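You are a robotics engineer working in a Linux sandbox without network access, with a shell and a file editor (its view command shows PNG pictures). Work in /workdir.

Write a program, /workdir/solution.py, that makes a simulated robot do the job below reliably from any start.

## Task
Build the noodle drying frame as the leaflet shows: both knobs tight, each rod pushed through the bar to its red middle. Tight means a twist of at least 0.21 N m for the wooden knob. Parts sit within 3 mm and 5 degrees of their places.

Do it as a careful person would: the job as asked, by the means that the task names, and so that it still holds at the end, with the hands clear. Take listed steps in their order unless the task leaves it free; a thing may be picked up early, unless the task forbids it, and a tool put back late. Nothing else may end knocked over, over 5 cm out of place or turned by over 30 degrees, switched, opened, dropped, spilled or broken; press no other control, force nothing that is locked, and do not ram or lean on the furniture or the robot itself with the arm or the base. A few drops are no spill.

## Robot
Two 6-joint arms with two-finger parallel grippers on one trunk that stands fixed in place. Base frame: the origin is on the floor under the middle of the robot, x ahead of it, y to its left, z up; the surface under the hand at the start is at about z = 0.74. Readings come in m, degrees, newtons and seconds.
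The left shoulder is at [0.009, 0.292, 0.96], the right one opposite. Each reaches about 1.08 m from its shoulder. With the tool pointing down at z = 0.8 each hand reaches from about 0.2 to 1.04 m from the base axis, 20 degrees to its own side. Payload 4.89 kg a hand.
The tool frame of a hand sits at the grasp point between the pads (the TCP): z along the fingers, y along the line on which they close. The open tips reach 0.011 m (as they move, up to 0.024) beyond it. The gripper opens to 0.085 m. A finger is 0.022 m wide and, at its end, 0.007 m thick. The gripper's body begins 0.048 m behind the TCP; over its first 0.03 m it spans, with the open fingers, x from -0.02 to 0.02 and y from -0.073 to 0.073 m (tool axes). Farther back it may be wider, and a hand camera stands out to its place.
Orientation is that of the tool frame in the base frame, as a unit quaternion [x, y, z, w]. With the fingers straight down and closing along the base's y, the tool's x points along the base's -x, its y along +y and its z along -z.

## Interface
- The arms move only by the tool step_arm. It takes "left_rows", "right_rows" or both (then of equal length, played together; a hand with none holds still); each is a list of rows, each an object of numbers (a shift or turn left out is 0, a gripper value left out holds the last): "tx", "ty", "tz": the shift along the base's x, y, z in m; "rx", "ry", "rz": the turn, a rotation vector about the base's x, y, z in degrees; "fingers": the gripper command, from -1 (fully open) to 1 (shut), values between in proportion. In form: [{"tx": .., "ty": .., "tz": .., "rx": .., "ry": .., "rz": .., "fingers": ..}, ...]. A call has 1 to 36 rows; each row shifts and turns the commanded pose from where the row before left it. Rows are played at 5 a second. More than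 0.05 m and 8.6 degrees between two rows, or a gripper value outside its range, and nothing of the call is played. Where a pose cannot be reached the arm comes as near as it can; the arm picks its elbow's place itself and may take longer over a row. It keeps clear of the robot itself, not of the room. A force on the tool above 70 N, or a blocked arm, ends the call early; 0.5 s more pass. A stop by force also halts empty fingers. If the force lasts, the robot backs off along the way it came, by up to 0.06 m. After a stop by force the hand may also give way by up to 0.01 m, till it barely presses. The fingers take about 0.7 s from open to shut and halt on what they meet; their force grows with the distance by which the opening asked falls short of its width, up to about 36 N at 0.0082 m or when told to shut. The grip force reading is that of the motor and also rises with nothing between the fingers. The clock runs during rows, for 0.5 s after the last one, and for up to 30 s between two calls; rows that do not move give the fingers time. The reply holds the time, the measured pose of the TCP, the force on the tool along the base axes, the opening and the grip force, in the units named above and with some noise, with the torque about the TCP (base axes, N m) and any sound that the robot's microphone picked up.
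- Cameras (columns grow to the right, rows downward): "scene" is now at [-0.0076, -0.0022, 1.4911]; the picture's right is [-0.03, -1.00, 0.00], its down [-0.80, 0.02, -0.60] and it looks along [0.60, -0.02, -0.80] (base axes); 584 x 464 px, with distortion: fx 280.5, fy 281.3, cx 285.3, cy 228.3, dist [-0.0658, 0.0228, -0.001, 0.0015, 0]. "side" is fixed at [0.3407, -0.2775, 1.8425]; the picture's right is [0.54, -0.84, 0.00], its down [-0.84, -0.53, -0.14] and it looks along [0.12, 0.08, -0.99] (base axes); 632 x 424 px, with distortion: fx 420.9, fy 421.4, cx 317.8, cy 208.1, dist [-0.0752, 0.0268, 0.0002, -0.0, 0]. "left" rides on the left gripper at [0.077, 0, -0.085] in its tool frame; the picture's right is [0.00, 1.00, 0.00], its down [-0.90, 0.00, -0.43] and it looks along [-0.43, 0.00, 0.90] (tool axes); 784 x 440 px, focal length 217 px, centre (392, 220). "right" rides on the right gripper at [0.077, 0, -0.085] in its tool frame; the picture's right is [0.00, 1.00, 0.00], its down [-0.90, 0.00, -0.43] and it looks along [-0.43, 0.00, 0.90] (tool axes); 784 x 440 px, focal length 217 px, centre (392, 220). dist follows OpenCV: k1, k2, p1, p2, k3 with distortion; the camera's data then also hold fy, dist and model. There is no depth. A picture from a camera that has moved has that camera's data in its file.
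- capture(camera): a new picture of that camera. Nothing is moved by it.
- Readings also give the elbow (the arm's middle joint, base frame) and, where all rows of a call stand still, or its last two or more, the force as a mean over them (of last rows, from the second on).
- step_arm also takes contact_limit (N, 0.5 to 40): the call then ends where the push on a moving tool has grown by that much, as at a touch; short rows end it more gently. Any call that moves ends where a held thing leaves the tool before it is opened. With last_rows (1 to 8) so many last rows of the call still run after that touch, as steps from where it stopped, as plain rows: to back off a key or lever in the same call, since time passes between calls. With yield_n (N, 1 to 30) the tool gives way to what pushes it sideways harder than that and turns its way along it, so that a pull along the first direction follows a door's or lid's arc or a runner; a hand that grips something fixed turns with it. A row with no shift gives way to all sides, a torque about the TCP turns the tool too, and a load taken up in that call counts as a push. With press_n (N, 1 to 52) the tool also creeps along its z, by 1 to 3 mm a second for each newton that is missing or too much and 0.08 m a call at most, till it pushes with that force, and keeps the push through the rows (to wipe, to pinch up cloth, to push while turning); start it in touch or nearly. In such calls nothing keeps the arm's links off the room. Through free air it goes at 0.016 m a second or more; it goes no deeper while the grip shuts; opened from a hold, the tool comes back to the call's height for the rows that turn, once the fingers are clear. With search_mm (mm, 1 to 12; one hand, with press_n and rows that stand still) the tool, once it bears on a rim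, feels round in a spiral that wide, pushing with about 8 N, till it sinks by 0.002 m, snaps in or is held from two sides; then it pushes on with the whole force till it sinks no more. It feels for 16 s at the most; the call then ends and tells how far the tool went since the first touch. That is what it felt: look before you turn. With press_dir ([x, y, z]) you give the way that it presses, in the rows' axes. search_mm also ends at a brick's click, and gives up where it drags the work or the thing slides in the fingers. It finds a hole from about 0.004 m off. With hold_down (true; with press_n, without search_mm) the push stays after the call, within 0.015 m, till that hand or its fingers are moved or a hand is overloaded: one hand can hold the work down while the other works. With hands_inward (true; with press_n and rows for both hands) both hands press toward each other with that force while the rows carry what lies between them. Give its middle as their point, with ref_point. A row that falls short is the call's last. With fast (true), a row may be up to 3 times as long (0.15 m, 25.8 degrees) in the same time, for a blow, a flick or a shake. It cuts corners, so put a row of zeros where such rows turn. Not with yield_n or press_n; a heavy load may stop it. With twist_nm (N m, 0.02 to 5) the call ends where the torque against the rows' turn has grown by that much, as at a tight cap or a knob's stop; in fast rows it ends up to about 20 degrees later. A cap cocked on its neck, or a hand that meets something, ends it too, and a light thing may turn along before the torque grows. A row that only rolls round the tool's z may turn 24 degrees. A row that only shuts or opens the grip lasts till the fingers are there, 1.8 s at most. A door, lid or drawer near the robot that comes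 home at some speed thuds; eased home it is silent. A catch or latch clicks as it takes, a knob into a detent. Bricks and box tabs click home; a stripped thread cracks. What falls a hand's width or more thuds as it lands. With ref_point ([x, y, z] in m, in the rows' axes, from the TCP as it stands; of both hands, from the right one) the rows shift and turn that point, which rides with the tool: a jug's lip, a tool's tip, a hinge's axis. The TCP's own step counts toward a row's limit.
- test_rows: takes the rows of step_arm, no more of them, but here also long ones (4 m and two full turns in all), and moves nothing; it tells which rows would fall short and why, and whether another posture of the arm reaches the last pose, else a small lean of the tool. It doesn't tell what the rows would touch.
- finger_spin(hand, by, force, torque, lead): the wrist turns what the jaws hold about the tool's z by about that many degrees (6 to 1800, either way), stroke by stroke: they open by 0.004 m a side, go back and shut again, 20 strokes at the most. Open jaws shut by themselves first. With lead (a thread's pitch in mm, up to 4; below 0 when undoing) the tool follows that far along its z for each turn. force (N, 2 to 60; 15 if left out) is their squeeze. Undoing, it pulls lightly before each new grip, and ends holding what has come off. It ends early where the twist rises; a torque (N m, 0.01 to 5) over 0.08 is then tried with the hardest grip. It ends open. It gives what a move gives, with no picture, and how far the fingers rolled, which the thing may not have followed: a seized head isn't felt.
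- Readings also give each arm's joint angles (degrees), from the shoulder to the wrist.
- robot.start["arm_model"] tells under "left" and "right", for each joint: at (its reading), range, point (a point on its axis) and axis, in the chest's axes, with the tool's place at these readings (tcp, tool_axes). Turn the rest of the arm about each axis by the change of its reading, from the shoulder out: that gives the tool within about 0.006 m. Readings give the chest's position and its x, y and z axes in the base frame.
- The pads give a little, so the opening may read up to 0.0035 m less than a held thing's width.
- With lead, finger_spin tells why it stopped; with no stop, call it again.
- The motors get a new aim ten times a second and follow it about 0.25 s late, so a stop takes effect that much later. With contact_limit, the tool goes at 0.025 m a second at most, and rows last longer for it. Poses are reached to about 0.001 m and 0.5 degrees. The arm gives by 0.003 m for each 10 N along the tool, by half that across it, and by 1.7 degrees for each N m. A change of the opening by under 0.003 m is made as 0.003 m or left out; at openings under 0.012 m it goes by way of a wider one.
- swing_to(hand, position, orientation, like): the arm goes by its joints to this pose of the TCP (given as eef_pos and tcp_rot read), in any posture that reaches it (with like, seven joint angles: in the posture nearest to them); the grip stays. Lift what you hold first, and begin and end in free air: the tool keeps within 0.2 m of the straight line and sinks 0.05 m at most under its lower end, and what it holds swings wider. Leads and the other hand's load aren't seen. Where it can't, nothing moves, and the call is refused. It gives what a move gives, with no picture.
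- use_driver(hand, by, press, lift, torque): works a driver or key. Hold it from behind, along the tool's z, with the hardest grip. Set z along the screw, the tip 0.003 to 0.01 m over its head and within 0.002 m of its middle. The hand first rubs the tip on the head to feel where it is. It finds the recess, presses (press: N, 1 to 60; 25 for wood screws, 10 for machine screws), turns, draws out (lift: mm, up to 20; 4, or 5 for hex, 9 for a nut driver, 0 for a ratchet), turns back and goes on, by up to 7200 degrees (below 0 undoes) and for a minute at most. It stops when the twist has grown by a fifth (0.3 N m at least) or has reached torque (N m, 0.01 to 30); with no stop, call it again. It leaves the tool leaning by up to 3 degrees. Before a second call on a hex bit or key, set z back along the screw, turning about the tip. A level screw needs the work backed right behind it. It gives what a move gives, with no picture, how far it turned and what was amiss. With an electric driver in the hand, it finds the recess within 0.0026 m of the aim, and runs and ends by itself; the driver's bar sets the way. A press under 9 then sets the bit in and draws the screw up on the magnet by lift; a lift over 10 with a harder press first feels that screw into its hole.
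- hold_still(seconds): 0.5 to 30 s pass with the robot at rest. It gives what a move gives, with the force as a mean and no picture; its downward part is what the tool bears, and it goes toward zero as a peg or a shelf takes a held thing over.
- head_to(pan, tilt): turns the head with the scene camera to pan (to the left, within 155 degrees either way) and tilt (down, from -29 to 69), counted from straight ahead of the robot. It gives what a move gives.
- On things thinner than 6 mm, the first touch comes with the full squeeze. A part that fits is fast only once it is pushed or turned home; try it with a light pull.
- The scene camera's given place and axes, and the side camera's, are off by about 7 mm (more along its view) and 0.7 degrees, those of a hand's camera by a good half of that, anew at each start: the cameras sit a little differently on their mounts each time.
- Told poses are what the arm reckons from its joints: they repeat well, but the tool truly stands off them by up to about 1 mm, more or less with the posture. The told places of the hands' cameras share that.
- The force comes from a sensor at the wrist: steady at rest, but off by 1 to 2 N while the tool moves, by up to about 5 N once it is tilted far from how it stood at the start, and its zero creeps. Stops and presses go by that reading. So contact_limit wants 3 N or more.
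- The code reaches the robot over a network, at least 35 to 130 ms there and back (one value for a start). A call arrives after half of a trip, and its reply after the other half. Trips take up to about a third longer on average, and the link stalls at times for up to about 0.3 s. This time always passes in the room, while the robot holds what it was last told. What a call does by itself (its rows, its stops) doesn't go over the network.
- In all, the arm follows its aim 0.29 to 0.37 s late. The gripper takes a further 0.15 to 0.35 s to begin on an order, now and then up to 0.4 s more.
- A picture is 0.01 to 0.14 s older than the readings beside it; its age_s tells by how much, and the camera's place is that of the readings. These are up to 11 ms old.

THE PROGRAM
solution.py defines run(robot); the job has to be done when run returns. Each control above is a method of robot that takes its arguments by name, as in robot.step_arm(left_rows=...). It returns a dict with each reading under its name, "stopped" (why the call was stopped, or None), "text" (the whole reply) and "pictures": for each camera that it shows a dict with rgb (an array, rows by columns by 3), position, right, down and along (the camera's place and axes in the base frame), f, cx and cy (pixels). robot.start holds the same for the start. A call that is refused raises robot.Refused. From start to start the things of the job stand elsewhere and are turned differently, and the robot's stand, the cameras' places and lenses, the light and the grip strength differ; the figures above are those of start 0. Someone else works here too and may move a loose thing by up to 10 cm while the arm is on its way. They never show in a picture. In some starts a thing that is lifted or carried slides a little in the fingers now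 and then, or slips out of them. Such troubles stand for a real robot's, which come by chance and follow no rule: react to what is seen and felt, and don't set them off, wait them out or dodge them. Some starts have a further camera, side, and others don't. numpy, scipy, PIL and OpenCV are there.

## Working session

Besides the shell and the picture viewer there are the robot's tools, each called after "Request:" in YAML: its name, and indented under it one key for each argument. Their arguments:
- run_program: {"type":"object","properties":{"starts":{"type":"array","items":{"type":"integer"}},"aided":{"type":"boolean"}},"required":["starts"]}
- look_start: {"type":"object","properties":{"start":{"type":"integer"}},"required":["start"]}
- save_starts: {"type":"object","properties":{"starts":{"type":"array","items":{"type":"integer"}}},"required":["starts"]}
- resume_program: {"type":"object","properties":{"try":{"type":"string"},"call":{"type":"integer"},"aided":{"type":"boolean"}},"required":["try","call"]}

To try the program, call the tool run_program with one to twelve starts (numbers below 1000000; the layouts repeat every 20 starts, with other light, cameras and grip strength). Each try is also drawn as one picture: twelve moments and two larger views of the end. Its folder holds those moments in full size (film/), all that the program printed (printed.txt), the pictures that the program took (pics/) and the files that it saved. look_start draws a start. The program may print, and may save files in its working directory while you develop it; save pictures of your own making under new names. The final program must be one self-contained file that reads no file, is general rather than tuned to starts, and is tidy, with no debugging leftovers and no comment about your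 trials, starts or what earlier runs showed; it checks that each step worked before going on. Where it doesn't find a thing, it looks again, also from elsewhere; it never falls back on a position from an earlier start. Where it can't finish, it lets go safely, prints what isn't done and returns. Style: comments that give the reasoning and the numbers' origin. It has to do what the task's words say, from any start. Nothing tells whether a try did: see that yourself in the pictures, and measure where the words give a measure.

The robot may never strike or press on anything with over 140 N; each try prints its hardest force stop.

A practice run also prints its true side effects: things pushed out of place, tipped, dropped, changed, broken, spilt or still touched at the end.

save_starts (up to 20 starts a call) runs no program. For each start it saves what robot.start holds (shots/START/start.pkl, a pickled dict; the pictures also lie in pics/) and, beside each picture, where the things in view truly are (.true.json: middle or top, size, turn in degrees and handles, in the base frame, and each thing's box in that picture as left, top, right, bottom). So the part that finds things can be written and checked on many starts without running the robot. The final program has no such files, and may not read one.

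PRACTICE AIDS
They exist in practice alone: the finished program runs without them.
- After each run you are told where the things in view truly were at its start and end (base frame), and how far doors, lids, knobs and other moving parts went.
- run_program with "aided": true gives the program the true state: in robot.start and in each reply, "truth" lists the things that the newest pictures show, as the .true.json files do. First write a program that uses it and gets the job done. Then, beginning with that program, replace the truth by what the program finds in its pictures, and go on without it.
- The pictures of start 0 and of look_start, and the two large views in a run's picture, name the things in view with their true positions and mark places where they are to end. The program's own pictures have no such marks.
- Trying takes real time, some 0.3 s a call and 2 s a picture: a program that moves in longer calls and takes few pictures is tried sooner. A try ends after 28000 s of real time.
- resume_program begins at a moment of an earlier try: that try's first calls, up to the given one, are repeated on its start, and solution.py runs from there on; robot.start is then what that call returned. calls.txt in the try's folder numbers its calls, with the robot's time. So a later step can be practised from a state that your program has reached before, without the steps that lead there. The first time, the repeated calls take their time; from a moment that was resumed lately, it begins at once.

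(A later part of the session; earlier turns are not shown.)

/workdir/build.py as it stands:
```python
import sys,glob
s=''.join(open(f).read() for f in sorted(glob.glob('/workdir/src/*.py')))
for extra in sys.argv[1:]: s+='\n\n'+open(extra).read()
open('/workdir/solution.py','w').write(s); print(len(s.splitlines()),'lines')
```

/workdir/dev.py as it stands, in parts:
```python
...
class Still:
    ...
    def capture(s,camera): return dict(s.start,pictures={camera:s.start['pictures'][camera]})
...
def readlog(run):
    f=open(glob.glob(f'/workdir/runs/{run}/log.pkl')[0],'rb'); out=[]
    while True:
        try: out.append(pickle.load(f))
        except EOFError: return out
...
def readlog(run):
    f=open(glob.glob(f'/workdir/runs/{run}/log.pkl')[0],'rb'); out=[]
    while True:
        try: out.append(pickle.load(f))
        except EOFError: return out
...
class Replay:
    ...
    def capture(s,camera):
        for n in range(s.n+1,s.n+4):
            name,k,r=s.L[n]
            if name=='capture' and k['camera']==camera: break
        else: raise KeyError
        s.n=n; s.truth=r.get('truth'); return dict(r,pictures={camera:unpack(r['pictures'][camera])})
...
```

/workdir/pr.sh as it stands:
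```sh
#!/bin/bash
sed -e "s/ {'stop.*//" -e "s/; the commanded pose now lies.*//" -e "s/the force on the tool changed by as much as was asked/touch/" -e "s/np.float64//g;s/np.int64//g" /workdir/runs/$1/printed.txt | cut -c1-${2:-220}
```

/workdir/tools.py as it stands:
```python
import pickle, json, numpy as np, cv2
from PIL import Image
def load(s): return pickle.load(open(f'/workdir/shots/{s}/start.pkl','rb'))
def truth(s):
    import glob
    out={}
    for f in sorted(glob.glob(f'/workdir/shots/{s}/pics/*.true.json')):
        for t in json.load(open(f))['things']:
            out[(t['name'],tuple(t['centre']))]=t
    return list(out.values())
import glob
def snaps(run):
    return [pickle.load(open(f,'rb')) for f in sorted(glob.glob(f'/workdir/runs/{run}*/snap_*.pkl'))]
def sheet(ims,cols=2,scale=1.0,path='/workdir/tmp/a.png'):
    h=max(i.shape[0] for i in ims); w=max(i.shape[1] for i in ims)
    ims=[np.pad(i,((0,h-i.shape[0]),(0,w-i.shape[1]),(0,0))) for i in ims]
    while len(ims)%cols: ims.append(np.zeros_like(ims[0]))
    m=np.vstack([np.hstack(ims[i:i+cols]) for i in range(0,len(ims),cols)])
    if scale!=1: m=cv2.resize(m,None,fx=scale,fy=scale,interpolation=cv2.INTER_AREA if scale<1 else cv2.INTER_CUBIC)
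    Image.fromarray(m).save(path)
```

Request:
run_program:
  starts: [304,309,310,312,313,314,316,318,331,337,343,359]
  aided: false

```text
start 304: the program ran to its end; ended at 1034 s after 377 calls; force stops 0; side effects: none; picture: runs/017_start304/film.png
truly, at the start (base frame, m): frame post middle [0.539, 0.41, 0.766], turned -90.0 degrees; frame post middle [0.539, 0.335, 0.766], turned -90.0 degrees; holed bar middle [0.672, 0.116, 0.768], turned -85.0 degrees; drying rod middle [0.55, -0.168, 0.771], turned -90.0 degrees; drying rod middle [0.55, -0.203, 0.771], turned -90.0 degrees; drying rod middle [0.55, -0.238, 0.771], turned -90.0 degrees; drying rod middle [0.55, -0.273, 0.771], turned -90.0 degrees; drying rod middle [0.55, -0.308, 0.771], turned -90.0 degrees; drying rod middle [0.55, -0.343, 0.771], turned -90.0 degrees; wooden knob middle [0.405, 0.282, 0.769], turned 45.0 degrees; wooden knob middle [0.58, 0.268, 0.769], turned -90.0 degrees; frame base middle [0.505, 0.05, 0.767], turned -90.0 degrees; noodle frame board middle [0.55, 0.05, 0.755], turned -90.0 degrees; noodle drying frame leaflet middle [0.897, -0.221, 0.873], turned -103.0 degrees
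truly, at the end (base frame, m): frame post middle [0.505, 0.19, 0.884], turned -92.0 degrees; frame post middle [0.505, -0.09, 0.884], turned -91.0 degrees; holed bar middle [0.505, 0.05, 0.984], turned -90.0 degrees; drying rod middle [0.505, 0.15, 0.983], turned -90.0 degrees; drying rod middle [0.505, 0.11, 0.983], turned -90.0 degrees; drying rod middle [0.506, 0.07, 0.983], turned -90.0 degrees; drying rod middle [0.505, 0.03, 0.983], turned -90.0 degrees; drying rod middle [0.504, -0.01, 0.983], turned -90.0 degrees; drying rod middle [0.504, -0.05, 0.983], turned -90.0 degrees; wooden knob middle [0.505, 0.19, 1.013], turned -18.0 degrees; wooden knob middle [0.505, -0.09, 1.013], turned 179.0 degrees
the frame is built

start 309: the program ran to its end; ended at 1013 s after 399 calls; force stops 0; side effects: none; picture: runs/017_start309/film.png
truly, at the start (base frame, m): frame post middle [0.539, 0.41, 0.766], turned -90.0 degrees; frame post middle [0.539, 0.335, 0.766], turned -90.0 degrees; holed bar middle [0.691, 0.067, 0.768], turned -79.0 degrees; drying rod middle [0.55, -0.168, 0.771], turned -90.0 degrees; drying rod middle [0.55, -0.203, 0.771], turned -90.0 degrees; drying rod middle [0.55, -0.238, 0.771], turned -90.0 degrees; drying rod middle [0.55, -0.273, 0.771], turned -90.0 degrees; drying rod middle [0.55, -0.308, 0.771], turned -90.0 degrees; drying rod middle [0.55, -0.343, 0.771], turned -90.0 degrees; wooden knob middle [0.604, 0.017, 0.769], turned -170.0 degrees; wooden knob middle [0.479, 0.281, 0.769], turned 124.0 degrees; frame base middle [0.505, 0.05, 0.767], turned -90.0 degrees; noodle frame board middle [0.55, 0.05, 0.755], turned -90.0 degrees
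truly, at the end (base frame, m): frame post middle [0.505, 0.19, 0.884], turned -92.0 degrees; frame post middle [0.505, -0.09, 0.884], turned -92.0 degrees; holed bar middle [0.505, 0.05, 0.984], turned -90.0 degrees; drying rod middle [0.505, 0.15, 0.983], turned -90.0 degrees; drying rod middle [0.505, 0.11, 0.983], turned -90.0 degrees; drying rod middle [0.506, 0.07, 0.983], turned -90.0 degrees; drying rod middle [0.506, 0.03, 0.983], turned -90.0 degrees; drying rod middle [0.505, -0.01, 0.983], turned -90.0 degrees; drying rod middle [0.505, -0.05, 0.983], turned -90.0 degrees; wooden knob middle [0.505, -0.09, 1.013], turned -48.0 degrees; wooden knob middle [0.505, 0.19, 1.013], turned 59.0 degrees
the frame is built

start 310: the program ran to its end; ended at 1084 s after 401 calls; force stops 0; side effects: none; picture: runs/017_start310/film.png
truly, at the start (base frame, m): frame post middle [0.489, 0.36, 0.766], turned -90.0 degrees; frame post middle [0.489, 0.285, 0.766], turned -90.0 degrees; holed bar middle [0.617, 0.016, 0.768], turned -86.0 degrees; drying rod middle [0.5, -0.218, 0.771], turned -90.0 degrees; drying rod middle [0.5, -0.253, 0.771], turned -90.0 degrees; drying rod middle [0.5, -0.288, 0.771], turned -90.0 degrees; drying rod middle [0.5, -0.323, 0.771], turned -90.0 degrees; drying rod middle [0.5, -0.358, 0.771], turned -90.0 degrees; drying rod middle [0.5, -0.393, 0.771], turned -90.0 degrees; wooden knob middle [0.342, 0.23, 0.769], turned -85.0 degrees; wooden knob middle [0.553, 0.22, 0.769], turned -64.0 degrees; noodle drying frame leaflet middle [0.814, -0.271, 0.873], turned -100.0 degrees; frame base middle [0.455, 0.0, 0.767], turned -90.0 degrees; noodle frame board middle [0.5, 0.0, 0.755], turned -90.0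 degrees
truly, at the end (base frame, m): frame post middle [0.454, 0.14, 0.884], turned -91.0 degrees; frame post middle [0.457, -0.14, 0.884], turned -91.0 degrees; holed bar middle [0.455, 0.0, 0.984], turned -90.0 degrees; drying rod middle [0.454, 0.1, 0.983], turned -90.0 degrees; drying rod middle [0.455, 0.06, 0.983], turned -90.0 degrees; drying rod middle [0.455, 0.02, 0.983], turned -90.0 degrees; drying rod middle [0.456, -0.02, 0.983], turned -90.0 degrees; drying rod middle [0.455, -0.06, 0.983], turned -90.0 degrees; drying rod middle [0.456, -0.1, 0.983], turned -90.0 degrees; wooden knob middle [0.454, 0.14, 1.013], turned -134.0 degrees; wooden knob middle [0.457, -0.14, 1.013], turned -148.0 degrees
the frame is built

start 312: the program ran to its end; ended at 1054 s after 399 calls; force stops 0; side effects: none; picture: runs/017_start312/film.png
truly, at the start (base frame, m): frame post middle [0.439, 0.41, 0.766], turned -90.0 degrees; frame post middle [0.439, 0.335, 0.766], turned -90.0 degrees; holed bar middle [0.589, 0.028, 0.768], turned -100.0 degrees; drying rod middle [0.45, -0.168, 0.771], turned -90.0 degrees; drying rod middle [0.45, -0.203, 0.771], turned -90.0 degrees; drying rod middle [0.45, -0.238, 0.771], turned -90.0 degrees; drying rod middle [0.45, -0.273, 0.771], turned -90.0 degrees; drying rod middle [0.45, -0.308, 0.771], turned -90.0 degrees; drying rod middle [0.45, -0.343, 0.771], turned -90.0 degrees; wooden knob middle [0.299, 0.228, 0.769], turned -7.0 degrees; wooden knob middle [0.293, 0.132, 0.769], turned 89.0 degrees; noodle drying frame leaflet middle [0.808, -0.227, 0.873], turned -71.0 degrees; frame base middle [0.405, 0.05, 0.767], turned -90.0 degrees; noodle frame board middle [0.45, 0.05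, 0.755], turned -90.0 degrees
truly, at the end (base frame, m): frame post middle [0.405, 0.19, 0.884], turned -92.0 degrees; frame post middle [0.405, -0.09, 0.884], turned -91.0 degrees; holed bar middle [0.404, 0.05, 0.984], turned -90.0 degrees; drying rod middle [0.404, 0.15, 0.983], turned -90.0 degrees; drying rod middle [0.405, 0.11, 0.983], turned -90.0 degrees; drying rod middle [0.404, 0.07, 0.983], turned -90.0 degrees; drying rod middle [0.405, 0.03, 0.983], turned -90.0 degrees; drying rod middle [0.405, -0.01, 0.983], turned -90.0 degrees; drying rod middle [0.405, -0.05, 0.983], turned -90.0 degrees; wooden knob middle [0.405, 0.19, 1.013], turned -84.0 degrees; wooden knob middle [0.405, -0.09, 1.013], turned -8.0 degrees
the frame is built

start 313: the program ran to its end; ended at 1106 s after 402 calls; force stops 0; side effects: none; picture: runs/017_start313/film.png
truly, at the start (base frame, m): frame post middle [0.539, 0.31, 0.766], turned -90.0 degrees; frame post middle [0.539, 0.235, 0.766], turned -90.0 degrees; holed bar middle [0.65, -0.05, 0.768], turned -90.0 degrees; drying rod middle [0.55, -0.268, 0.771], turned -90.0 degrees; drying rod middle [0.55, -0.303, 0.771], turned -90.0 degrees; drying rod middle [0.55, -0.338, 0.771], turned -90.0 degrees; drying rod middle [0.55, -0.373, 0.771], turned -90.0 degrees; drying rod middle [0.55, -0.408, 0.771], turned -90.0 degrees; drying rod middle [0.55, -0.443, 0.771], turned -90.0 degrees; wooden knob middle [0.401, 0.101, 0.769], turned -141.0 degrees; wooden knob middle [0.611, 0.361, 0.769], turned -102.0 degrees; noodle drying frame leaflet middle [0.836, -0.381, 0.873], turned -89.0 degrees; frame base middle [0.505, -0.05, 0.767], turned -90.0 degrees; noodle frame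 board middle [0.55, -0.05, 0.755], turned -90.0 degrees
truly, at the end (base frame, m): frame post middle [0.505, 0.09, 0.884], turned -92.0 degrees; frame post middle [0.505, -0.19, 0.884], turned -92.0 degrees; holed bar middle [0.505, -0.05, 0.984], turned -90.0 degrees; drying rod middle [0.506, 0.05, 0.983], turned -90.0 degrees; drying rod middle [0.505, 0.01, 0.983], turned -90.0 degrees; drying rod middle [0.504, -0.03, 0.983], turned -90.0 degrees; drying rod middle [0.505, -0.07, 0.983], turned -90.0 degrees; drying rod middle [0.505, -0.11, 0.983], turned -90.0 degrees; drying rod middle [0.505, -0.15, 0.983], turned -90.0 degrees; wooden knob middle [0.505, -0.19, 1.013], turned 143.0 degrees; wooden knob middle [0.505, 0.09, 1.013], turned -177.0 degrees
the frame is built

start 314: the program ran to its end; ended at 1052 s after 394 calls; force stops 0; side effects: none; picture: runs/017_start314/film.png
truly, at the start (base frame, m): frame post middle [0.489, 0.41, 0.766], turned -90.0 degrees; frame post middle [0.489, 0.335, 0.766], turned -90.0 degrees; holed bar middle [0.6, 0.05, 0.768], turned -90.0 degrees; drying rod middle [0.5, -0.168, 0.771], turned -90.0 degrees; drying rod middle [0.5, -0.203, 0.771], turned -90.0 degrees; drying rod middle [0.5, -0.238, 0.771], turned -90.0 degrees; drying rod middle [0.5, -0.273, 0.771], turned -90.0 degrees; drying rod middle [0.5, -0.308, 0.771], turned -90.0 degrees; drying rod middle [0.5, -0.343, 0.771], turned -90.0 degrees; wooden knob middle [0.353, 0.18, 0.769], turned 133.0 degrees; wooden knob middle [0.49, 0.27, 0.769], turned -19.0 degrees; noodle drying frame leaflet middle [0.773, -0.192, 0.873], turned -90.0 degrees; frame base middle [0.455, 0.05, 0.767], turned -90.0 degrees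; noodle frame board middle [0.5, 0.05, 0.755], turned -90.0 degrees
truly, at the end (base frame, m): frame post middle [0.455, 0.19, 0.884], turned -92.0 degrees; frame post middle [0.455, -0.09, 0.884], turned -91.0 degrees; holed bar middle [0.455, 0.05, 0.984], turned -90.0 degrees; drying rod middle [0.455, 0.15, 0.983], turned -90.0 degrees; drying rod middle [0.455, 0.11, 0.983], turned -90.0 degrees; drying rod middle [0.456, 0.07, 0.983], turned -90.0 degrees; drying rod middle [0.456, 0.03, 0.983], turned -90.0 degrees; drying rod middle [0.455, -0.01, 0.983], turned -90.0 degrees; drying rod middle [0.456, -0.05, 0.983], turned -90.0 degrees; wooden knob middle [0.455, -0.09, 1.013], turned 64.0 degrees; wooden knob middle [0.455, 0.19, 1.013], turned -87.0 degrees; noodle drying frame leaflet middle [0.773, -0.192, 0.873], turned -90.0 degrees
the frame is built

start 316: the program ran to its end; ended at 1142 s after 411 calls; force stops 0; side effects: none; picture: runs/017_start316/film.png
truly, at the start (base frame, m): frame post middle [0.539, 0.51, 0.766], turned -90.0 degrees; frame post middle [0.539, 0.435, 0.766], turned -90.0 degrees; holed bar middle [0.665, 0.143, 0.768], turned -90.0 degrees; drying rod middle [0.55, -0.068, 0.771], turned -90.0 degrees; drying rod middle [0.55, -0.103, 0.771], turned -90.0 degrees; drying rod middle [0.55, -0.138, 0.771], turned -90.0 degrees; drying rod middle [0.55, -0.173, 0.771], turned -90.0 degrees; drying rod middle [0.55, -0.208, 0.771], turned -90.0 degrees; drying rod middle [0.55, -0.243, 0.771], turned -90.0 degrees; wooden knob middle [0.395, 0.312, 0.769], turned 81.0 degrees; wooden knob middle [0.656, 0.359, 0.769], turned 61.0 degrees; frame base middle [0.505, 0.15, 0.767],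 turned -90.0 degrees; noodle frame board middle [0.55, 0.15, 0.755], turned -90.0 degrees; noodle drying frame leaflet middle [0.873, -0.134, 0.873], turned -102.0 degrees
truly, at the end (base frame, m): frame post middle [0.505, 0.29, 0.884], turned -92.0 degrees; frame post middle [0.505, 0.01, 0.884], turned -92.0 degrees; holed bar middle [0.505, 0.15, 0.984], turned -90.0 degrees; drying rod middle [0.505, 0.25, 0.983], turned -90.0 degrees; drying rod middle [0.506, 0.21, 0.983], turned -90.0 degrees; drying rod middle [0.506, 0.17, 0.983], turned -90.0 degrees; drying rod middle [0.505, 0.13, 0.983], turned -90.0 degrees; drying rod middle [0.505, 0.09, 0.983], turned -90.0 degrees; drying rod middle [0.505, 0.05, 0.983], turned -90.0 degrees; wooden knob middle [0.505, 0.01, 1.013], turned 29.0 degrees; wooden knob middle [0.505, 0.29, 1.013], turned -80.0 degrees
the frame is built

start 318: the program ran to its end; ended at 1043 s after 391 calls; force stops 0; side effects: none; picture: runs/017_start318/film.png
truly, at the start (base frame, m): frame post middle [0.539, 0.41, 0.766], turned -90.0 degrees; frame post middle [0.539, 0.335, 0.766], turned -90.0 degrees; holed bar middle [0.633, 0.065, 0.768], turned 100.0 degrees; drying rod middle [0.55, -0.168, 0.771], turned -90.0 degrees; drying rod middle [0.55, -0.203, 0.771], turned -90.0 degrees; drying rod middle [0.55, -0.238, 0.771], turned -90.0 degrees; drying rod middle [0.55, -0.273, 0.771], turned -90.0 degrees; drying rod middle [0.55, -0.308, 0.771], turned -90.0 degrees; drying rod middle [0.55, -0.343, 0.771], turned -90.0 degrees; wooden knob middle [0.517, 0.26, 0.769], turned 111.0 degrees; wooden knob middle [0.448, 0.268, 0.769], turned 75.0 degrees; frame base middle [0.505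, 0.05, 0.767], turned -90.0 degrees; noodle frame board middle [0.55, 0.05, 0.755], turned -90.0 degrees; noodle drying frame leaflet middle [0.845, -0.156, 0.873], turned -93.0 degrees
truly, at the end (base frame, m): frame post middle [0.505, 0.19, 0.884], turned -92.0 degrees; frame post middle [0.505, -0.09, 0.884], turned -92.0 degrees; holed bar middle [0.505, 0.05, 0.984], turned 90.0 degrees; drying rod middle [0.505, 0.15, 0.983], turned -90.0 degrees; drying rod middle [0.506, 0.11, 0.983], turned -90.0 degrees; drying rod middle [0.505, 0.07, 0.983], turned -90.0 degrees; drying rod middle [0.505, 0.03, 0.983], turned -90.0 degrees; drying rod middle [0.506, -0.01, 0.983], turned -90.0 degrees; drying rod middle [0.505, -0.05, 0.983], turned -90.0 degrees; wooden knob middle [0.505, -0.09, 1.013], turned 27.0 degrees; wooden knob middle [0.505, 0.19, 1.013], turned 23.0 degrees
the right arm did not get there: no reach
the frame is built

start 331: the program ran to its end; ended at 1128 s after 436 calls; force stops 0; side effects: none; picture: runs/017_start331/film.png
truly, at the start (base frame, m): frame post middle [0.539, 0.41, 0.766], turned -90.0 degrees; frame post middle [0.539, 0.335, 0.766], turned -90.0 degrees; holed bar middle [0.667, 0.074, 0.768], turned -104.0 degrees; drying rod middle [0.55, -0.168, 0.771], turned -90.0 degrees; drying rod middle [0.55, -0.203, 0.771], turned -90.0 degrees; drying rod middle [0.55, -0.238, 0.771], turned -90.0 degrees; drying rod middle [0.55, -0.273, 0.771], turned -90.0 degrees; drying rod middle [0.55, -0.308, 0.771], turned -90.0 degrees; drying rod middle [0.55, -0.343, 0.771], turned -90.0 degrees; wooden knob middle [0.556, 0.505, 0.756], turned -97.0 degrees; wooden knob middle [0.395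, 0.22, 0.769], turned 63.0 degrees; frame base middle [0.505, 0.05, 0.767], turned -90.0 degrees; noodle frame board middle [0.55, 0.05, 0.755], turned -90.0 degrees; noodle drying frame leaflet middle [0.844, -0.179, 0.873], turned -92.0 degrees
truly, at the end (base frame, m): frame post middle [0.505, 0.19, 0.884], turned -92.0 degrees; frame post middle [0.505, -0.09, 0.884], turned -92.0 degrees; holed bar middle [0.505, 0.05, 0.984], turned -90.0 degrees; drying rod middle [0.506, 0.15, 0.983], turned -90.0 degrees; drying rod middle [0.506, 0.11, 0.983], turned -90.0 degrees; drying rod middle [0.505, 0.07, 0.983], turned -90.0 degrees; drying rod middle [0.505, 0.03, 0.983], turned -90.0 degrees; drying rod middle [0.505, -0.01, 0.983], turned -90.0 degrees; drying rod middle [0.506, -0.05, 0.983], turned -90.0 degrees; wooden knob middle [0.505, 0.19, 1.013], turned 131.0 degrees; wooden knob middle [0.505, -0.09, 1.013], turned -25.0 degrees
the frame is built

start 337: the program ran to its end; ended at 1252 s after 493 calls; force stops 0; side effects: none; picture: runs/017_start337/film.png
truly, at the start (base frame, m): frame post middle [0.539, 0.41, 0.766], turned -90.0 degrees; frame post middle [0.539, 0.335, 0.766], turned -90.0 degrees; holed bar middle [0.666, 0.033, 0.768], turned 88.0 degrees; drying rod middle [0.55, -0.168, 0.771], turned -90.0 degrees; drying rod middle [0.55, -0.203, 0.771], turned -90.0 degrees; drying rod middle [0.55, -0.238, 0.771], turned -90.0 degrees; drying rod middle [0.55, -0.273, 0.771], turned -90.0 degrees; drying rod middle [0.55, -0.308, 0.771], turned -90.0 degrees; drying rod middle [0.55, -0.343, 0.771], turned -90.0 degrees; wooden knob middle [0.8, 0.099, 0.755], turned -83.0 degrees; wooden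 knob middle [0.646, 0.27, 0.769], turned 16.0 degrees; frame base middle [0.505, 0.05, 0.767], turned -90.0 degrees; noodle frame board middle [0.55, 0.05, 0.755], turned -90.0 degrees; noodle drying frame leaflet middle [0.857, -0.192, 0.873], turned -86.0 degrees
truly, at the end (base frame, m): frame post middle [0.505, 0.19, 0.884], turned -92.0 degrees; frame post middle [0.505, -0.09, 0.884], turned -91.0 degrees; holed bar middle [0.505, 0.05, 0.984], turned 90.0 degrees; drying rod middle [0.504, 0.15, 0.983], turned -90.0 degrees; drying rod middle [0.505, 0.11, 0.983], turned -90.0 degrees; drying rod middle [0.505, 0.07, 0.983], turned -90.0 degrees; drying rod middle [0.505, 0.03, 0.983], turned -90.0 degrees; drying rod middle [0.505, -0.01, 0.983], turned -90.0 degrees; drying rod middle [0.505, -0.05, 0.983], turned -90.0 degrees; wooden knob middle [0.505, 0.19, 1.013], turned -180.0 degrees; wooden knob middle [0.505, -0.09, 1.013], turned -83.0 degrees
the post does not go home
the frame is built

start 343: the program ran to its end; ended at 1074 s after 408 calls; force stops 0; side effects: none; picture: runs/017_start343/film.png
truly, at the start (base frame, m): frame post middle [0.489, 0.41, 0.766], turned -90.0 degrees; frame post middle [0.489, 0.335, 0.766], turned -90.0 degrees; holed bar middle [0.6, 0.05, 0.768], turned -90.0 degrees; drying rod middle [0.5, -0.168, 0.771], turned -90.0 degrees; drying rod middle [0.5, -0.203, 0.771], turned -90.0 degrees; drying rod middle [0.5, -0.238, 0.771], turned -90.0 degrees; drying rod middle [0.5, -0.273, 0.771], turned -90.0 degrees; drying rod middle [0.5, -0.308, 0.771], turned -90.0 degrees; drying rod middle [0.5, -0.343, 0.771], turned -90.0 degrees; wooden knob middle [0.38, 0.265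, 0.769], turned 92.0 degrees; wooden knob middle [0.557, 0.464, 0.769], turned 86.0 degrees; frame base middle [0.455, 0.05, 0.767], turned -90.0 degrees; noodle frame board middle [0.5, 0.05, 0.755], turned -90.0 degrees; noodle drying frame leaflet middle [0.866, -0.192, 0.873], turned -82.0 degrees
truly, at the end (base frame, m): frame post middle [0.455, 0.189, 0.884], turned -92.0 degrees; frame post middle [0.455, -0.09, 0.884], turned -91.0 degrees; holed bar middle [0.455, 0.05, 0.984], turned -90.0 degrees; drying rod middle [0.455, 0.15, 0.983], turned -90.0 degrees; drying rod middle [0.455, 0.11, 0.983], turned -90.0 degrees; drying rod middle [0.455, 0.07, 0.983], turned -90.0 degrees; drying rod middle [0.455, 0.03, 0.983], turned -90.0 degrees; drying rod middle [0.455, -0.01, 0.983], turned -90.0 degrees; drying rod middle [0.456, -0.05, 0.983], turned -90.0 degrees; wooden knob middle [0.455, -0.09, 1.013], turned 19.0 degrees; wooden knob middle [0.455, 0.189, 1.013], turned 26.0 degrees
the frame is built

start 359: the program ran to its end; ended at 1026 s after 386 calls; force stops 0; side effects: none; picture: runs/017_start359/film.png
truly, at the start (base frame, m): frame post middle [0.539, 0.46, 0.766], turned -90.0 degrees; frame post middle [0.539, 0.385, 0.766], turned -90.0 degrees; holed bar middle [0.728, 0.068, 0.754], turned -90.0 degrees; drying rod middle [0.55, -0.118, 0.771], turned -90.0 degrees; drying rod middle [0.55, -0.153, 0.771], turned -90.0 degrees; drying rod middle [0.55, -0.188, 0.771], turned -90.0 degrees; drying rod middle [0.55, -0.223, 0.771], turned -90.0 degrees; drying rod middle [0.55, -0.258, 0.771], turned -90.0 degrees; drying rod middle [0.55, -0.293, 0.771], turned -90.0 degrees; wooden knob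 middle [0.632, 0.127, 0.769], turned 17.0 degrees; wooden knob middle [0.657, 0.291, 0.769], turned 59.0 degrees; frame base middle [0.505, 0.1, 0.767], turned -90.0 degrees; noodle frame board middle [0.55, 0.1, 0.755], turned -90.0 degrees; noodle drying frame leaflet middle [0.878, -0.196, 0.873], turned -86.0 degrees
truly, at the end (base frame, m): frame post middle [0.504, 0.24, 0.884], turned -92.0 degrees; frame post middle [0.505, -0.04, 0.884], turned -91.0 degrees; holed bar middle [0.505, 0.1, 0.984], turned -90.0 degrees; drying rod middle [0.505, 0.2, 0.983], turned -90.0 degrees; drying rod middle [0.505, 0.16, 0.983], turned -90.0 degrees; drying rod middle [0.505, 0.12, 0.983], turned -90.0 degrees; drying rod middle [0.505, 0.08, 0.983], turned -90.0 degrees; drying rod middle [0.505, 0.04, 0.983], turned -90.0 degrees; drying rod middle [0.505, 0.0, 0.983], turned -90.0 degrees; wooden knob middle [0.505, -0.04, 1.013], turned -168.0 degrees; wooden knob middle [0.504, 0.24, 1.013], turned -98.0 degrees
the frame is built
```

View /workdir/runs/017_start310/film.png

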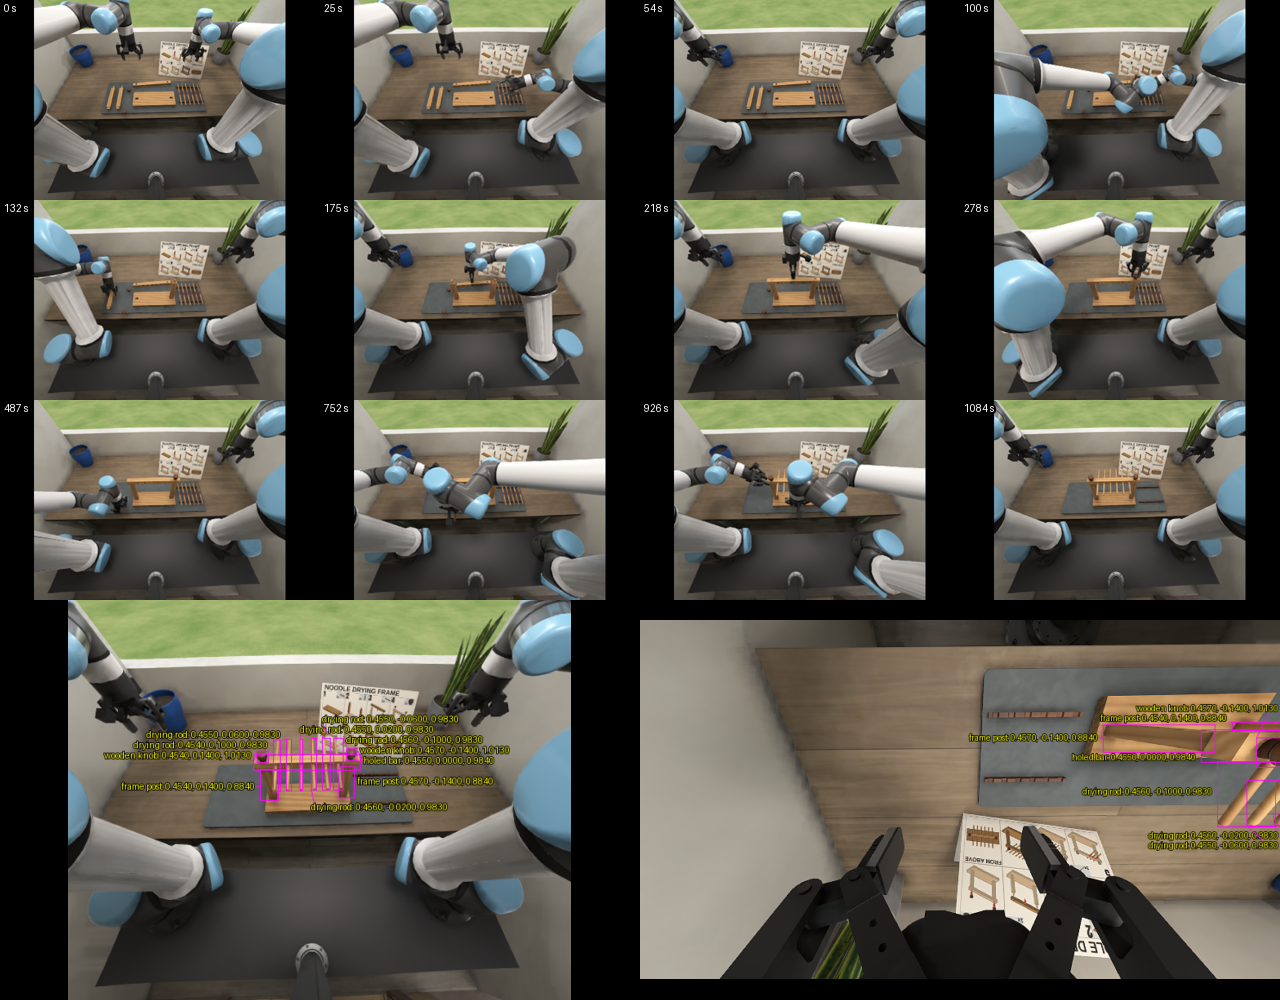

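View /workdir/runs/017_start337/film.png

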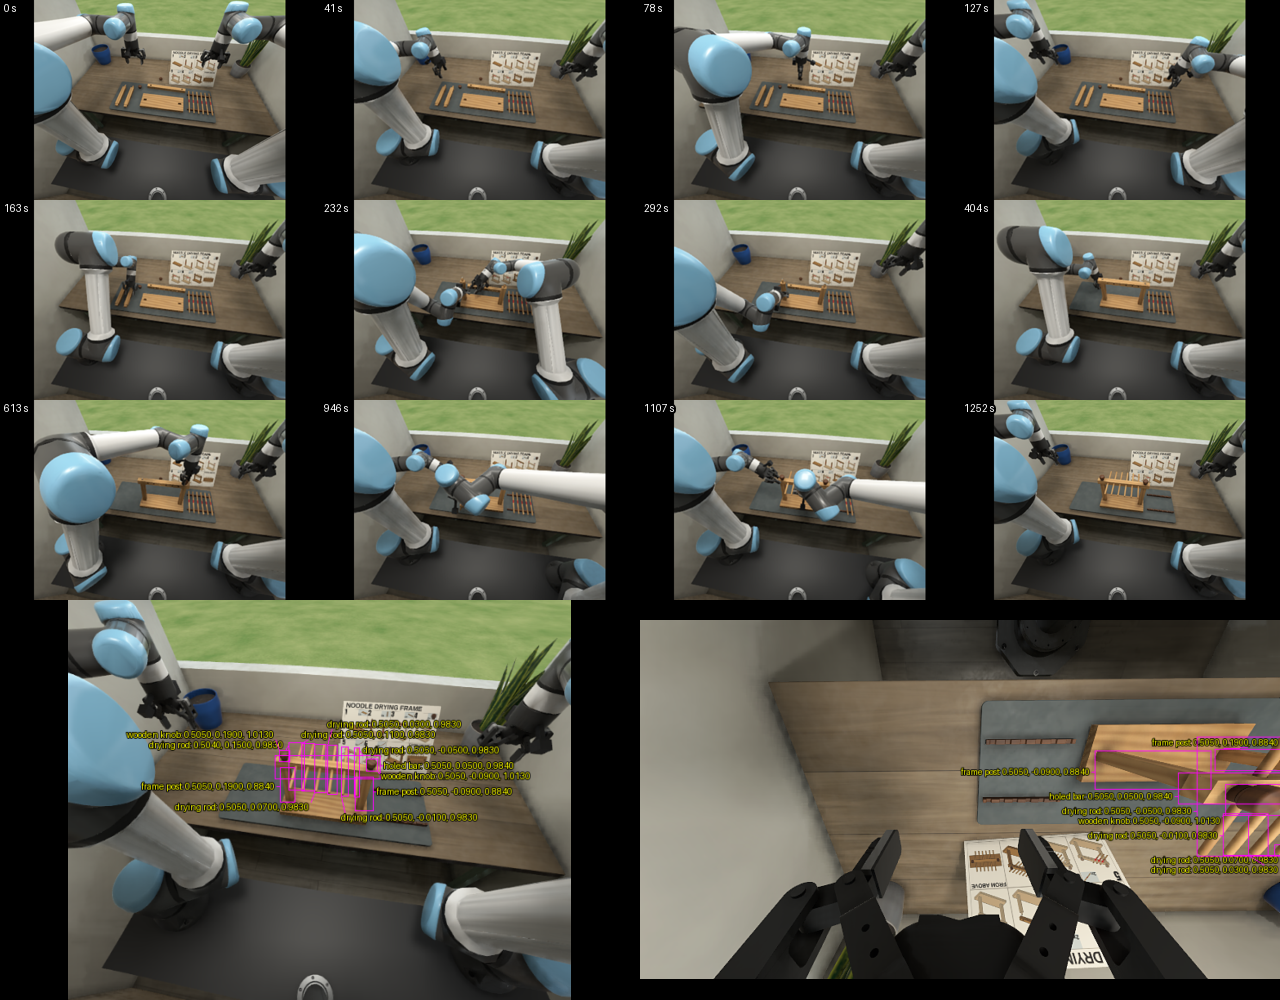

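```bash
cd /workdir; cat > tmp/quiet.py <<'EOF'
import contextlib
_run3=run
def run(robot):
    with open('dev.txt','w') as f, contextlib.redirect_stdout(f):
        _run3(robot)
        t=robot.capture(camera='scene').get('truth',[])+robot.capture(camera='right').get('truth',[])
        print('final',[(x['name'],x['centre'],x['yaw']) for x in t if 'base' in x['name'] or 'post' in x['name']])
    print(''.join(l for l in open('dev.txt') if l[:1] not in ' #' and l[:5] not in('table','final')))
EOF
sed -i 's#/workdir/runs/$1/printed.txt#$(ls /workdir/runs/$1/dev.txt 2>/dev/null || echo /workdir/runs/$1/printed.txt)#' pr.sh; python3 build.py tmp/dev_job.py tmp/quiet.py
```

```text
2090 lines
```

Request:
run_program:
  starts: [337,318,310]
  aided: true

```text
start 337: the program ran to its end; ended at 1197 s after 457 calls; force stops 0; side effects: none; picture: runs/018_start337/film.png
truly, at the start (base frame, m): frame post middle [0.539, 0.41, 0.766], turned -90.0 degrees; frame post middle [0.539, 0.335, 0.766], turned -90.0 degrees; holed bar middle [0.666, 0.033, 0.768], turned 88.0 degrees; drying rod middle [0.55, -0.168, 0.771], turned -90.0 degrees; drying rod middle [0.55, -0.203, 0.771], turned -90.0 degrees; drying rod middle [0.55, -0.238, 0.771], turned -90.0 degrees; drying rod middle [0.55, -0.273, 0.771], turned -90.0 degrees; drying rod middle [0.55, -0.308, 0.771], turned -90.0 degrees; drying rod middle [0.55, -0.343, 0.771], turned -90.0 degrees; wooden knob middle [0.8, 0.099, 0.755], turned -83.0 degrees; wooden knob middle [0.646, 0.27, 0.769], turned 16.0 degrees; frame base middle [0.505, 0.05, 0.767], turned -90.0 degrees; noodle frame board middle [0.55, 0.05, 0.755], turned -90.0 degrees; noodle drying frame leaflet middle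 [0.857, -0.192, 0.873], turned -86.0 degrees
truly, at the end (base frame, m): frame post middle [0.505, 0.19, 0.884], turned -92.0 degrees; frame post middle [0.505, -0.09, 0.884], turned -91.0 degrees; holed bar middle [0.505, 0.05, 0.984], turned 90.0 degrees; drying rod middle [0.505, 0.15, 0.983], turned -90.0 degrees; drying rod middle [0.505, 0.11, 0.983], turned -90.0 degrees; drying rod middle [0.505, 0.07, 0.983], turned -90.0 degrees; drying rod middle [0.506, 0.03, 0.983], turned -90.0 degrees; drying rod middle [0.506, -0.01, 0.983], turned -90.0 degrees; drying rod middle [0.505, -0.05, 0.983], turned -90.0 degrees; wooden knob middle [0.505, 0.19, 1.013], turned -173.0 degrees; wooden knob middle [0.505, -0.09, 1.013], turned -72.0 degrees
the fingers have missed the post
the frame is built
end 455 1196.8 79.280223624

start 318: the program ran to its end; ended at 1071 s after 400 calls; force stops 0; side effects: none; picture: runs/018_start318/film.png
truly, at the start (base frame, m): frame post middle [0.539, 0.41, 0.766], turned -90.0 degrees; frame post middle [0.539, 0.335, 0.766], turned -90.0 degrees; holed bar middle [0.633, 0.065, 0.768], turned 100.0 degrees; drying rod middle [0.55, -0.168, 0.771], turned -90.0 degrees; drying rod middle [0.55, -0.203, 0.771], turned -90.0 degrees; drying rod middle [0.55, -0.238, 0.771], turned -90.0 degrees; drying rod middle [0.55, -0.273, 0.771], turned -90.0 degrees; drying rod middle [0.55, -0.308, 0.771], turned -90.0 degrees; drying rod middle [0.55, -0.343, 0.771], turned -90.0 degrees; wooden knob middle [0.517, 0.26, 0.769], turned 111.0 degrees; wooden knob middle [0.448, 0.268, 0.769], turned 75.0 degrees; frame base middle [0.505, 0.05, 0.767], turned -90.0 degrees; noodle frame board middle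 [0.55, 0.05, 0.755], turned -90.0 degrees; noodle drying frame leaflet middle [0.845, -0.156, 0.873], turned -93.0 degrees
truly, at the end (base frame, m): frame post middle [0.505, 0.19, 0.884], turned -92.0 degrees; frame post middle [0.506, -0.09, 0.884], turned -91.0 degrees; holed bar middle [0.505, 0.05, 0.984], turned 90.0 degrees; drying rod middle [0.504, 0.15, 0.983], turned -90.0 degrees; drying rod middle [0.505, 0.11, 0.983], turned -90.0 degrees; drying rod middle [0.505, 0.07, 0.983], turned -90.0 degrees; drying rod middle [0.505, 0.03, 0.983], turned -90.0 degrees; drying rod middle [0.505, -0.01, 0.983], turned -90.0 degrees; drying rod middle [0.505, -0.05, 0.983], turned -90.0 degrees; wooden knob middle [0.506, -0.09, 1.013], turned 30.0 degrees; wooden knob middle [0.505, 0.19, 1.013], turned 12.0 degrees
the frame is built
end 398 1071.0 73.523306018

start 310: the program ran to its end; ended at 1119 s after 412 calls; force stops 0; side effects: none; picture: runs/018_start310/film.png
truly, at the start (base frame, m): frame post middle [0.489, 0.36, 0.766], turned -90.0 degrees; frame post middle [0.489, 0.285, 0.766], turned -90.0 degrees; holed bar middle [0.617, 0.016, 0.768], turned -86.0 degrees; drying rod middle [0.5, -0.218, 0.771], turned -90.0 degrees; drying rod middle [0.5, -0.253, 0.771], turned -90.0 degrees; drying rod middle [0.5, -0.288, 0.771], turned -90.0 degrees; drying rod middle [0.5, -0.323, 0.771], turned -90.0 degrees; drying rod middle [0.5, -0.358, 0.771], turned -90.0 degrees; drying rod middle [0.5, -0.393, 0.771], turned -90.0 degrees; wooden knob middle [0.342, 0.23, 0.769], turned -85.0 degrees; wooden knob middle [0.553, 0.22, 0.769], turned -64.0 degrees; noodle drying frame leaflet middle [0.814, -0.271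, 0.873], turned -100.0 degrees; frame base middle [0.455, 0.0, 0.767], turned -90.0 degrees; noodle frame board middle [0.5, 0.0, 0.755], turned -90.0 degrees
truly, at the end (base frame, m): frame post middle [0.454, 0.14, 0.884], turned -92.0 degrees; frame post middle [0.455, -0.14, 0.884], turned -91.0 degrees; holed bar middle [0.455, 0.001, 0.984], turned -90.0 degrees; drying rod middle [0.454, 0.1, 0.983], turned -90.0 degrees; drying rod middle [0.455, 0.061, 0.983], turned -90.0 degrees; drying rod middle [0.455, 0.021, 0.983], turned -90.0 degrees; drying rod middle [0.455, -0.019, 0.983], turned -90.0 degrees; drying rod middle [0.455, -0.059, 0.983], turned -90.0 degrees; drying rod middle [0.455, -0.099, 0.983], turned -90.0 degrees; wooden knob middle [0.454, 0.14, 1.013], turned -172.0 degrees; wooden knob middle [0.455, -0.14, 1.013], turned -163.0 degrees
the post has slipped out of the fingers
the frame is built
end 410 1119.0 69.627804299
```

```bash
cd /workdir; cp tmp/final_017.py solution.py; ./pr.sh 018_start337 170 | awk '/=== bar/{exit} {print}' | cut -c1-150 | head -60; for r in 310 318 337; do ./pr.sh 018_start$r 400 | tail -1; done
```

```text
table 0.7408700520061594
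   base 0.98 2302 
   board 0.92 1032 
   leaflet 1.00 95 
   bar 0.95 1779 err [ 0.2 -0.1  0.8] tilt 0/90.0
   post 0.93 898 err [-1.1 -0.5  0.5] tilt 90/89.9
   post 0.88 756 err [-1.3 -0.4  0.7] tilt 90/89.9
   rod 0.88 697 err [ 0.3 -0.5  1.2] tilt 90/90.0
   rod 0.85 657 err [ 0.4 -0.5  1.2] tilt 90/90.0
   rod 0.71 613 err [ 0.7 -1.1  3.2] tilt 90/88.6
   rod 0.82 608 err [ 0.7 -0.4  1.4] tilt 90/89.9
   rod 0.83 603 err [ 0.9 -0.4  1.7] tilt 90/89.8
   rod 0.93 569 err [ 0.8 -0.5  1.3] tilt 90/90.1
   knob 0.60 669 
   knob 0.92 527 err [-0.7 -0.2  1.3] tilt 0/0.8
#22 t=51 cpu=18 === post at -140 mm
    #27 seek knob False m0.66 n222 
    #29 seek knob False m0.54 n221 
    #31 seek knob False m0.44 n86 
    #33 seek knob False m0.49 n99 
    #35 seek knob False m0.60 n212 
    #37 seek knob True m0.92 n153 err [-0.4 -0.2  1.3] tilt 70/66.6
  #37 pick post left w32+24 hold [-17.   0.  14.] pick z[-0.64  0.03 -0.77] place z[ 0.77  0.   -0.64] at [ 0.505 -0.091  0.885]
    #39 look l post m0.93 n114 err [-1.4 -0.6  0.5] tilt 90/90.0  moved 0.3 0.1
      #43 step_arm stopped: stopped in row 7 (left hand): touch
the fingers have missed the post
#44 t=114 --- take stock
    #47 base m0.90 n558 err [-0.1 -0.6  0.9] tilt 0/0.1
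    gone [('post', (0.23), (284))]
    #47 base m0.90 n558 err [-0.1 -0.6  1. ] tilt 0/0.1
    gone [('post', (0.24), (284))]
#51 t=130 cpu=21 === post at -140 mm
    #55 seek post True m0.95 n327 err [-0.7 -1.4  0.7] tilt 90/90.1
  #55 pick post left w32+24 hold [-17.   0.  14.] pick z[-0.64 -0.01 -0.77] place z[ 0.77  0.   -0.64] at [ 0.505 -0.09   0.885]
    #57 look l post m0.96 n112 err [-0.7 -0.7  0.5] tilt 90/90.1  moved 0.8 0.1
    #63 look l post(held) m0.83 n92 err [-1.4 -0.5  0.2] tilt 90/90.2 misfit -63.5 402.1 90.2 moved 0.5 0.2
    #66 look lr post(held) m0.91 n149 err [ 0.5 -0.2 -0.1] tilt 0/0.5 misfit 52.1 2.2 0.4 moved 1.8 0.3
    #69 look lr post(held) m0.92 n164 err [-0.2 -0.3  1. ] tilt 0/0.1 misfit 25.4 0.5 0.4 moved 0.7 0.1
      #72 step_arm stopped: stopped in row 9 (left hand): touch
    #72 look lr post(held) m0.98 n136 err [0.6 0.2 1.2] tilt 0/0.1 misfit 0.6 0.3 0.1 moved 0.4 0.0
    #76 look lr post m0.95 n188 err [ 0.7 -0.9  1. ] tilt 0/0.2 misfit 0.3 0.3 0.3 moved 0.2 0.3
#79 t=179 cpu=24 === post at +140 mm
  #79 pick post left w32+24 hold [-17.   0.  14.] pick z[-0.64 -0.   -0.77] place z[ 0.77 -0.   -0.64] at [0.506 0.189 0.884]
    #81 look l post m0.96 n112 err [-1.3 -0.8  0.7] tilt 90/90.0  moved 0.4 0.1
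    #87 look l post(held) m0.84 n92 err [-1.6  0.   0.6] tilt 90/90.3 misfit -62.7 236.6 90.3 moved 0.4 0.3
    #91 look lr post(held) m0.94 n156 err [-0.6 -0.5 -0.4] tilt 0/0.2 misfit 52.2 0.3 0.2 moved 1.6 0.3
    #94 look lr post(held) m0.92 n172 err [-1.4 -0.5  1.2] tilt 0/0.3 misfit 25.8 0.2 0.3 moved 1.5 0.1
      #97 step_arm stopped: stopped in row 9 (left hand): touch
    #97 look lr post(held) m0.98 n144 err [-0.6 -0.6  0.8] tilt 0/0.3 misfit 0.4 0.3 0.2 moved 0.7 0.2
    #101 look lr post m0.99 n199 err [-0.7 -0.3  0.5] tilt 0/0.2 misfit 0.2 0.5 0.3 moved 0.4 0.3
final [('frame post', [0.454, 0.14, 0.884], -92.0), ('frame post', [0.455, -0.14, 0.884], -91.0), ('frame post', [0.454, 0.14, 0.884], -92.0), ('frame post', [0.455, -0.14, 0.884], -91.0)]
final [('frame post', [0.505, 0.19, 0.884], -92.0), ('frame post', [0.506, -0.09, 0.884], -91.0), ('frame post', [0.505, 0.19, 0.884], -92.0), ('frame post', [0.506, -0.09, 0.884], -91.0)]
final [('frame post', [0.505, 0.19, 0.884], -92.0), ('frame post', [0.505, -0.09, 0.884], -91.0), ('frame post', [0.505, 0.19, 0.884], -92.0), ('frame post', [0.505, -0.09, 0.884], -91.0)]
```

```bash
cd /workdir; cat > tmp/m.py <<'EOF'
exec(open('/workdir/dev.py').read())
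L=readlog('018_start337')
for name,k,r in L:
    if 38<=r.get('n',0)<=47:
        print(r['n'],name,r['t'],r.get('left_eef_pos'),r.get('left_gripper_width'),[(x['centre'],x['yaw']) for x in r.get('truth',[]) if 'post' in x['name']] if r.get('pictures') else '', r.get('left_contact_force'))
EOF
python3 tmp/m.py; sed -n 36,125p runs/017_start337/calls.txt | awk '{printf "%s:%s%s ", $1,$2,substr($4,1,1)}'; echo; ls runs/017_start337/pics | grep png | sed -n 14,64p | tr '\n' ' '
```

```text
38 step_arm 101.8 [0.7153, 0.1661, 0.9999] 0.0605  [-0.2, -0.7, 0.2]
39 step_arm 106.5 [0.5525, 0.3335, 0.8385] 0.0605  [1.6, -1.4, 0.3]
36:102.0s 37:102.0c 38:107.1s 39:107.2c 40:112.0s 41:115.0s 42:115.0c 43:119.7s 44:119.7c 45:126.8s 46:126.8c 47:130.4s 48:130.5c 49:134.1s 50:134.2c 51:139.4s 52:139.4c 53:143.0s 54:143.1c 55:147.9s 56:147.9c 57:152.8s 58:154.3s 59:157.5s 60:157.6c 61:159.1s 62:160.6s 63:163.4s 64:164.9s 65:166.8s 66:166.9c 67:174.0s 68:180.4s 69:180.5c 70:180.6c 71:183.4s 72:183.5c 73:183.6c 74:186.5s 75:186.6c 76:186.7c 77:188.4s 78:190.6s 79:190.6c 80:190.7c 81:196.7s 82:203.0s 83:204.7s 84:204.8c 85:206.6s 86:208.1s 87:210.9s 88:212.4s 89:214.3s 90:214.4c 91:219.9s 92:225.6s 93:225.7c 94:225.8c 95:228.5s 96:228.6c 97:228.7c 98:230.2s 99:230.3c 100:230.4c 101:232.5s 102:232.5c 103:232.6c 104:234.6s 105:234.7c 106:234.8c 107:236.4s 108:236.5c 109:236.6c 110:238.2s 111:238.3c 112:238.4c 113:240.5s 114:240.5c 115:240.7c 116:242.7s 117:242.8c 118:242.9c 119:244.5s 120:244.6c 121:244.7c 122:246.8s 123:246.8c 124:247.0c 125:249.0s 
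028_scene.png 032_left.png 035_left.png 038_left.png 040_left.png 043_left.png 046_left.png 048_left.png 051_left.png 055_right.png 057_right.png 060_right.png 062_right.png 065_right.png 067_right.png 070_right.png 072_right.png 077_left.png 084_left.png 088_left.png 089_right.png 092_left.png 093_right.png 095_left.png 096_right.png 099_left.png 100_right.png 105_left.png 112_left.png 116_left.png 117_right.png 119_left.png 120_right.png 122_left.png 123_right.png 126_left.png 127_right.png 129_left.png 130_right.png 132_left.png 133_right.png 135_left.png 136_right.png 138_left.png 139_right.png 141_left.png 142_right.png 144_left.png 145_right.png 148_left.png 149_right.png Traceback (most recent call last):
  File "/workdir/tmp/m.py", line 5, in <module>
    print(r['n'],name,r['t'],r.get('left_eef_pos'),r.get('left_gripper_width'),[(x['centre'],x['yaw']) for x in r.get('truth',[]) if 'post' in x['name']] if r.get('pictures') else '', r.get('left_contact_force'))
                      ~^^^^^
KeyError: 't'
```

```bash
cd /workdir; sed -i "s/r\['t'\]/r.get('t')/" tmp/m.py; python3 tmp/m.py; cat > tmp/v.py <<'EOF'
import cv2,numpy as np
ims=[]
for n in ('077_left','084_left','099_left','105_left','112_left','116_left'):
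    im=cv2.imread(f'/workdir/runs/017_start337/pics/{n}.png')[20:380,130:650]; cv2.putText(im,n,(5,20),0,.6,(0,255,255),2); ims.append(cv2.resize(im,None,fx=.8,fy=.8))
cv2.imwrite('/workdir/tmp/a.png',np.vstack([np.hstack(ims[:3]),np.hstack(ims[3:])]))
EOF
python3 tmp/v.py
```

```text
38 step_arm 101.8 [0.7153, 0.1661, 0.9999] 0.0605  [-0.2, -0.7, 0.2]
39 step_arm 106.5 [0.5525, 0.3335, 0.8385] 0.0605  [1.6, -1.4, 0.3]
40 capture None None None [([0.539, 0.41, 0.766], -90.0), ([0.539, 0.335, 0.766], -90.0)] None
41 step_arm 108.1 [0.5525, 0.3334, 0.8384] 0.0564  [1.8, -1.4, 0.6]
42 step_arm 109.9 [0.5515, 0.3336, 0.8177] 0.0564  [1.6, -1.0, 0.8]
43 step_arm 111.8 [0.5516, 0.334, 0.8011] 0.0564  [1.6, -0.9, 1.9]
44 step_arm 113.5 [0.5513, 0.3338, 0.838] 0.0564  [1.2, -0.9, -0.3]
45 step_arm 116.9 [0.4296, 0.1225, 1.1029] 0.0564  [-0.3, 0.0, -0.7]
46 step_arm 118.4 [0.4295, 0.1225, 1.103] 0.0852  [-0.5, -0.3, -0.7]
47 step_arm 122.0 [0.4295, 0.1225, 1.103] 0.0852  [-0.8, -0.3, -1.0]
```

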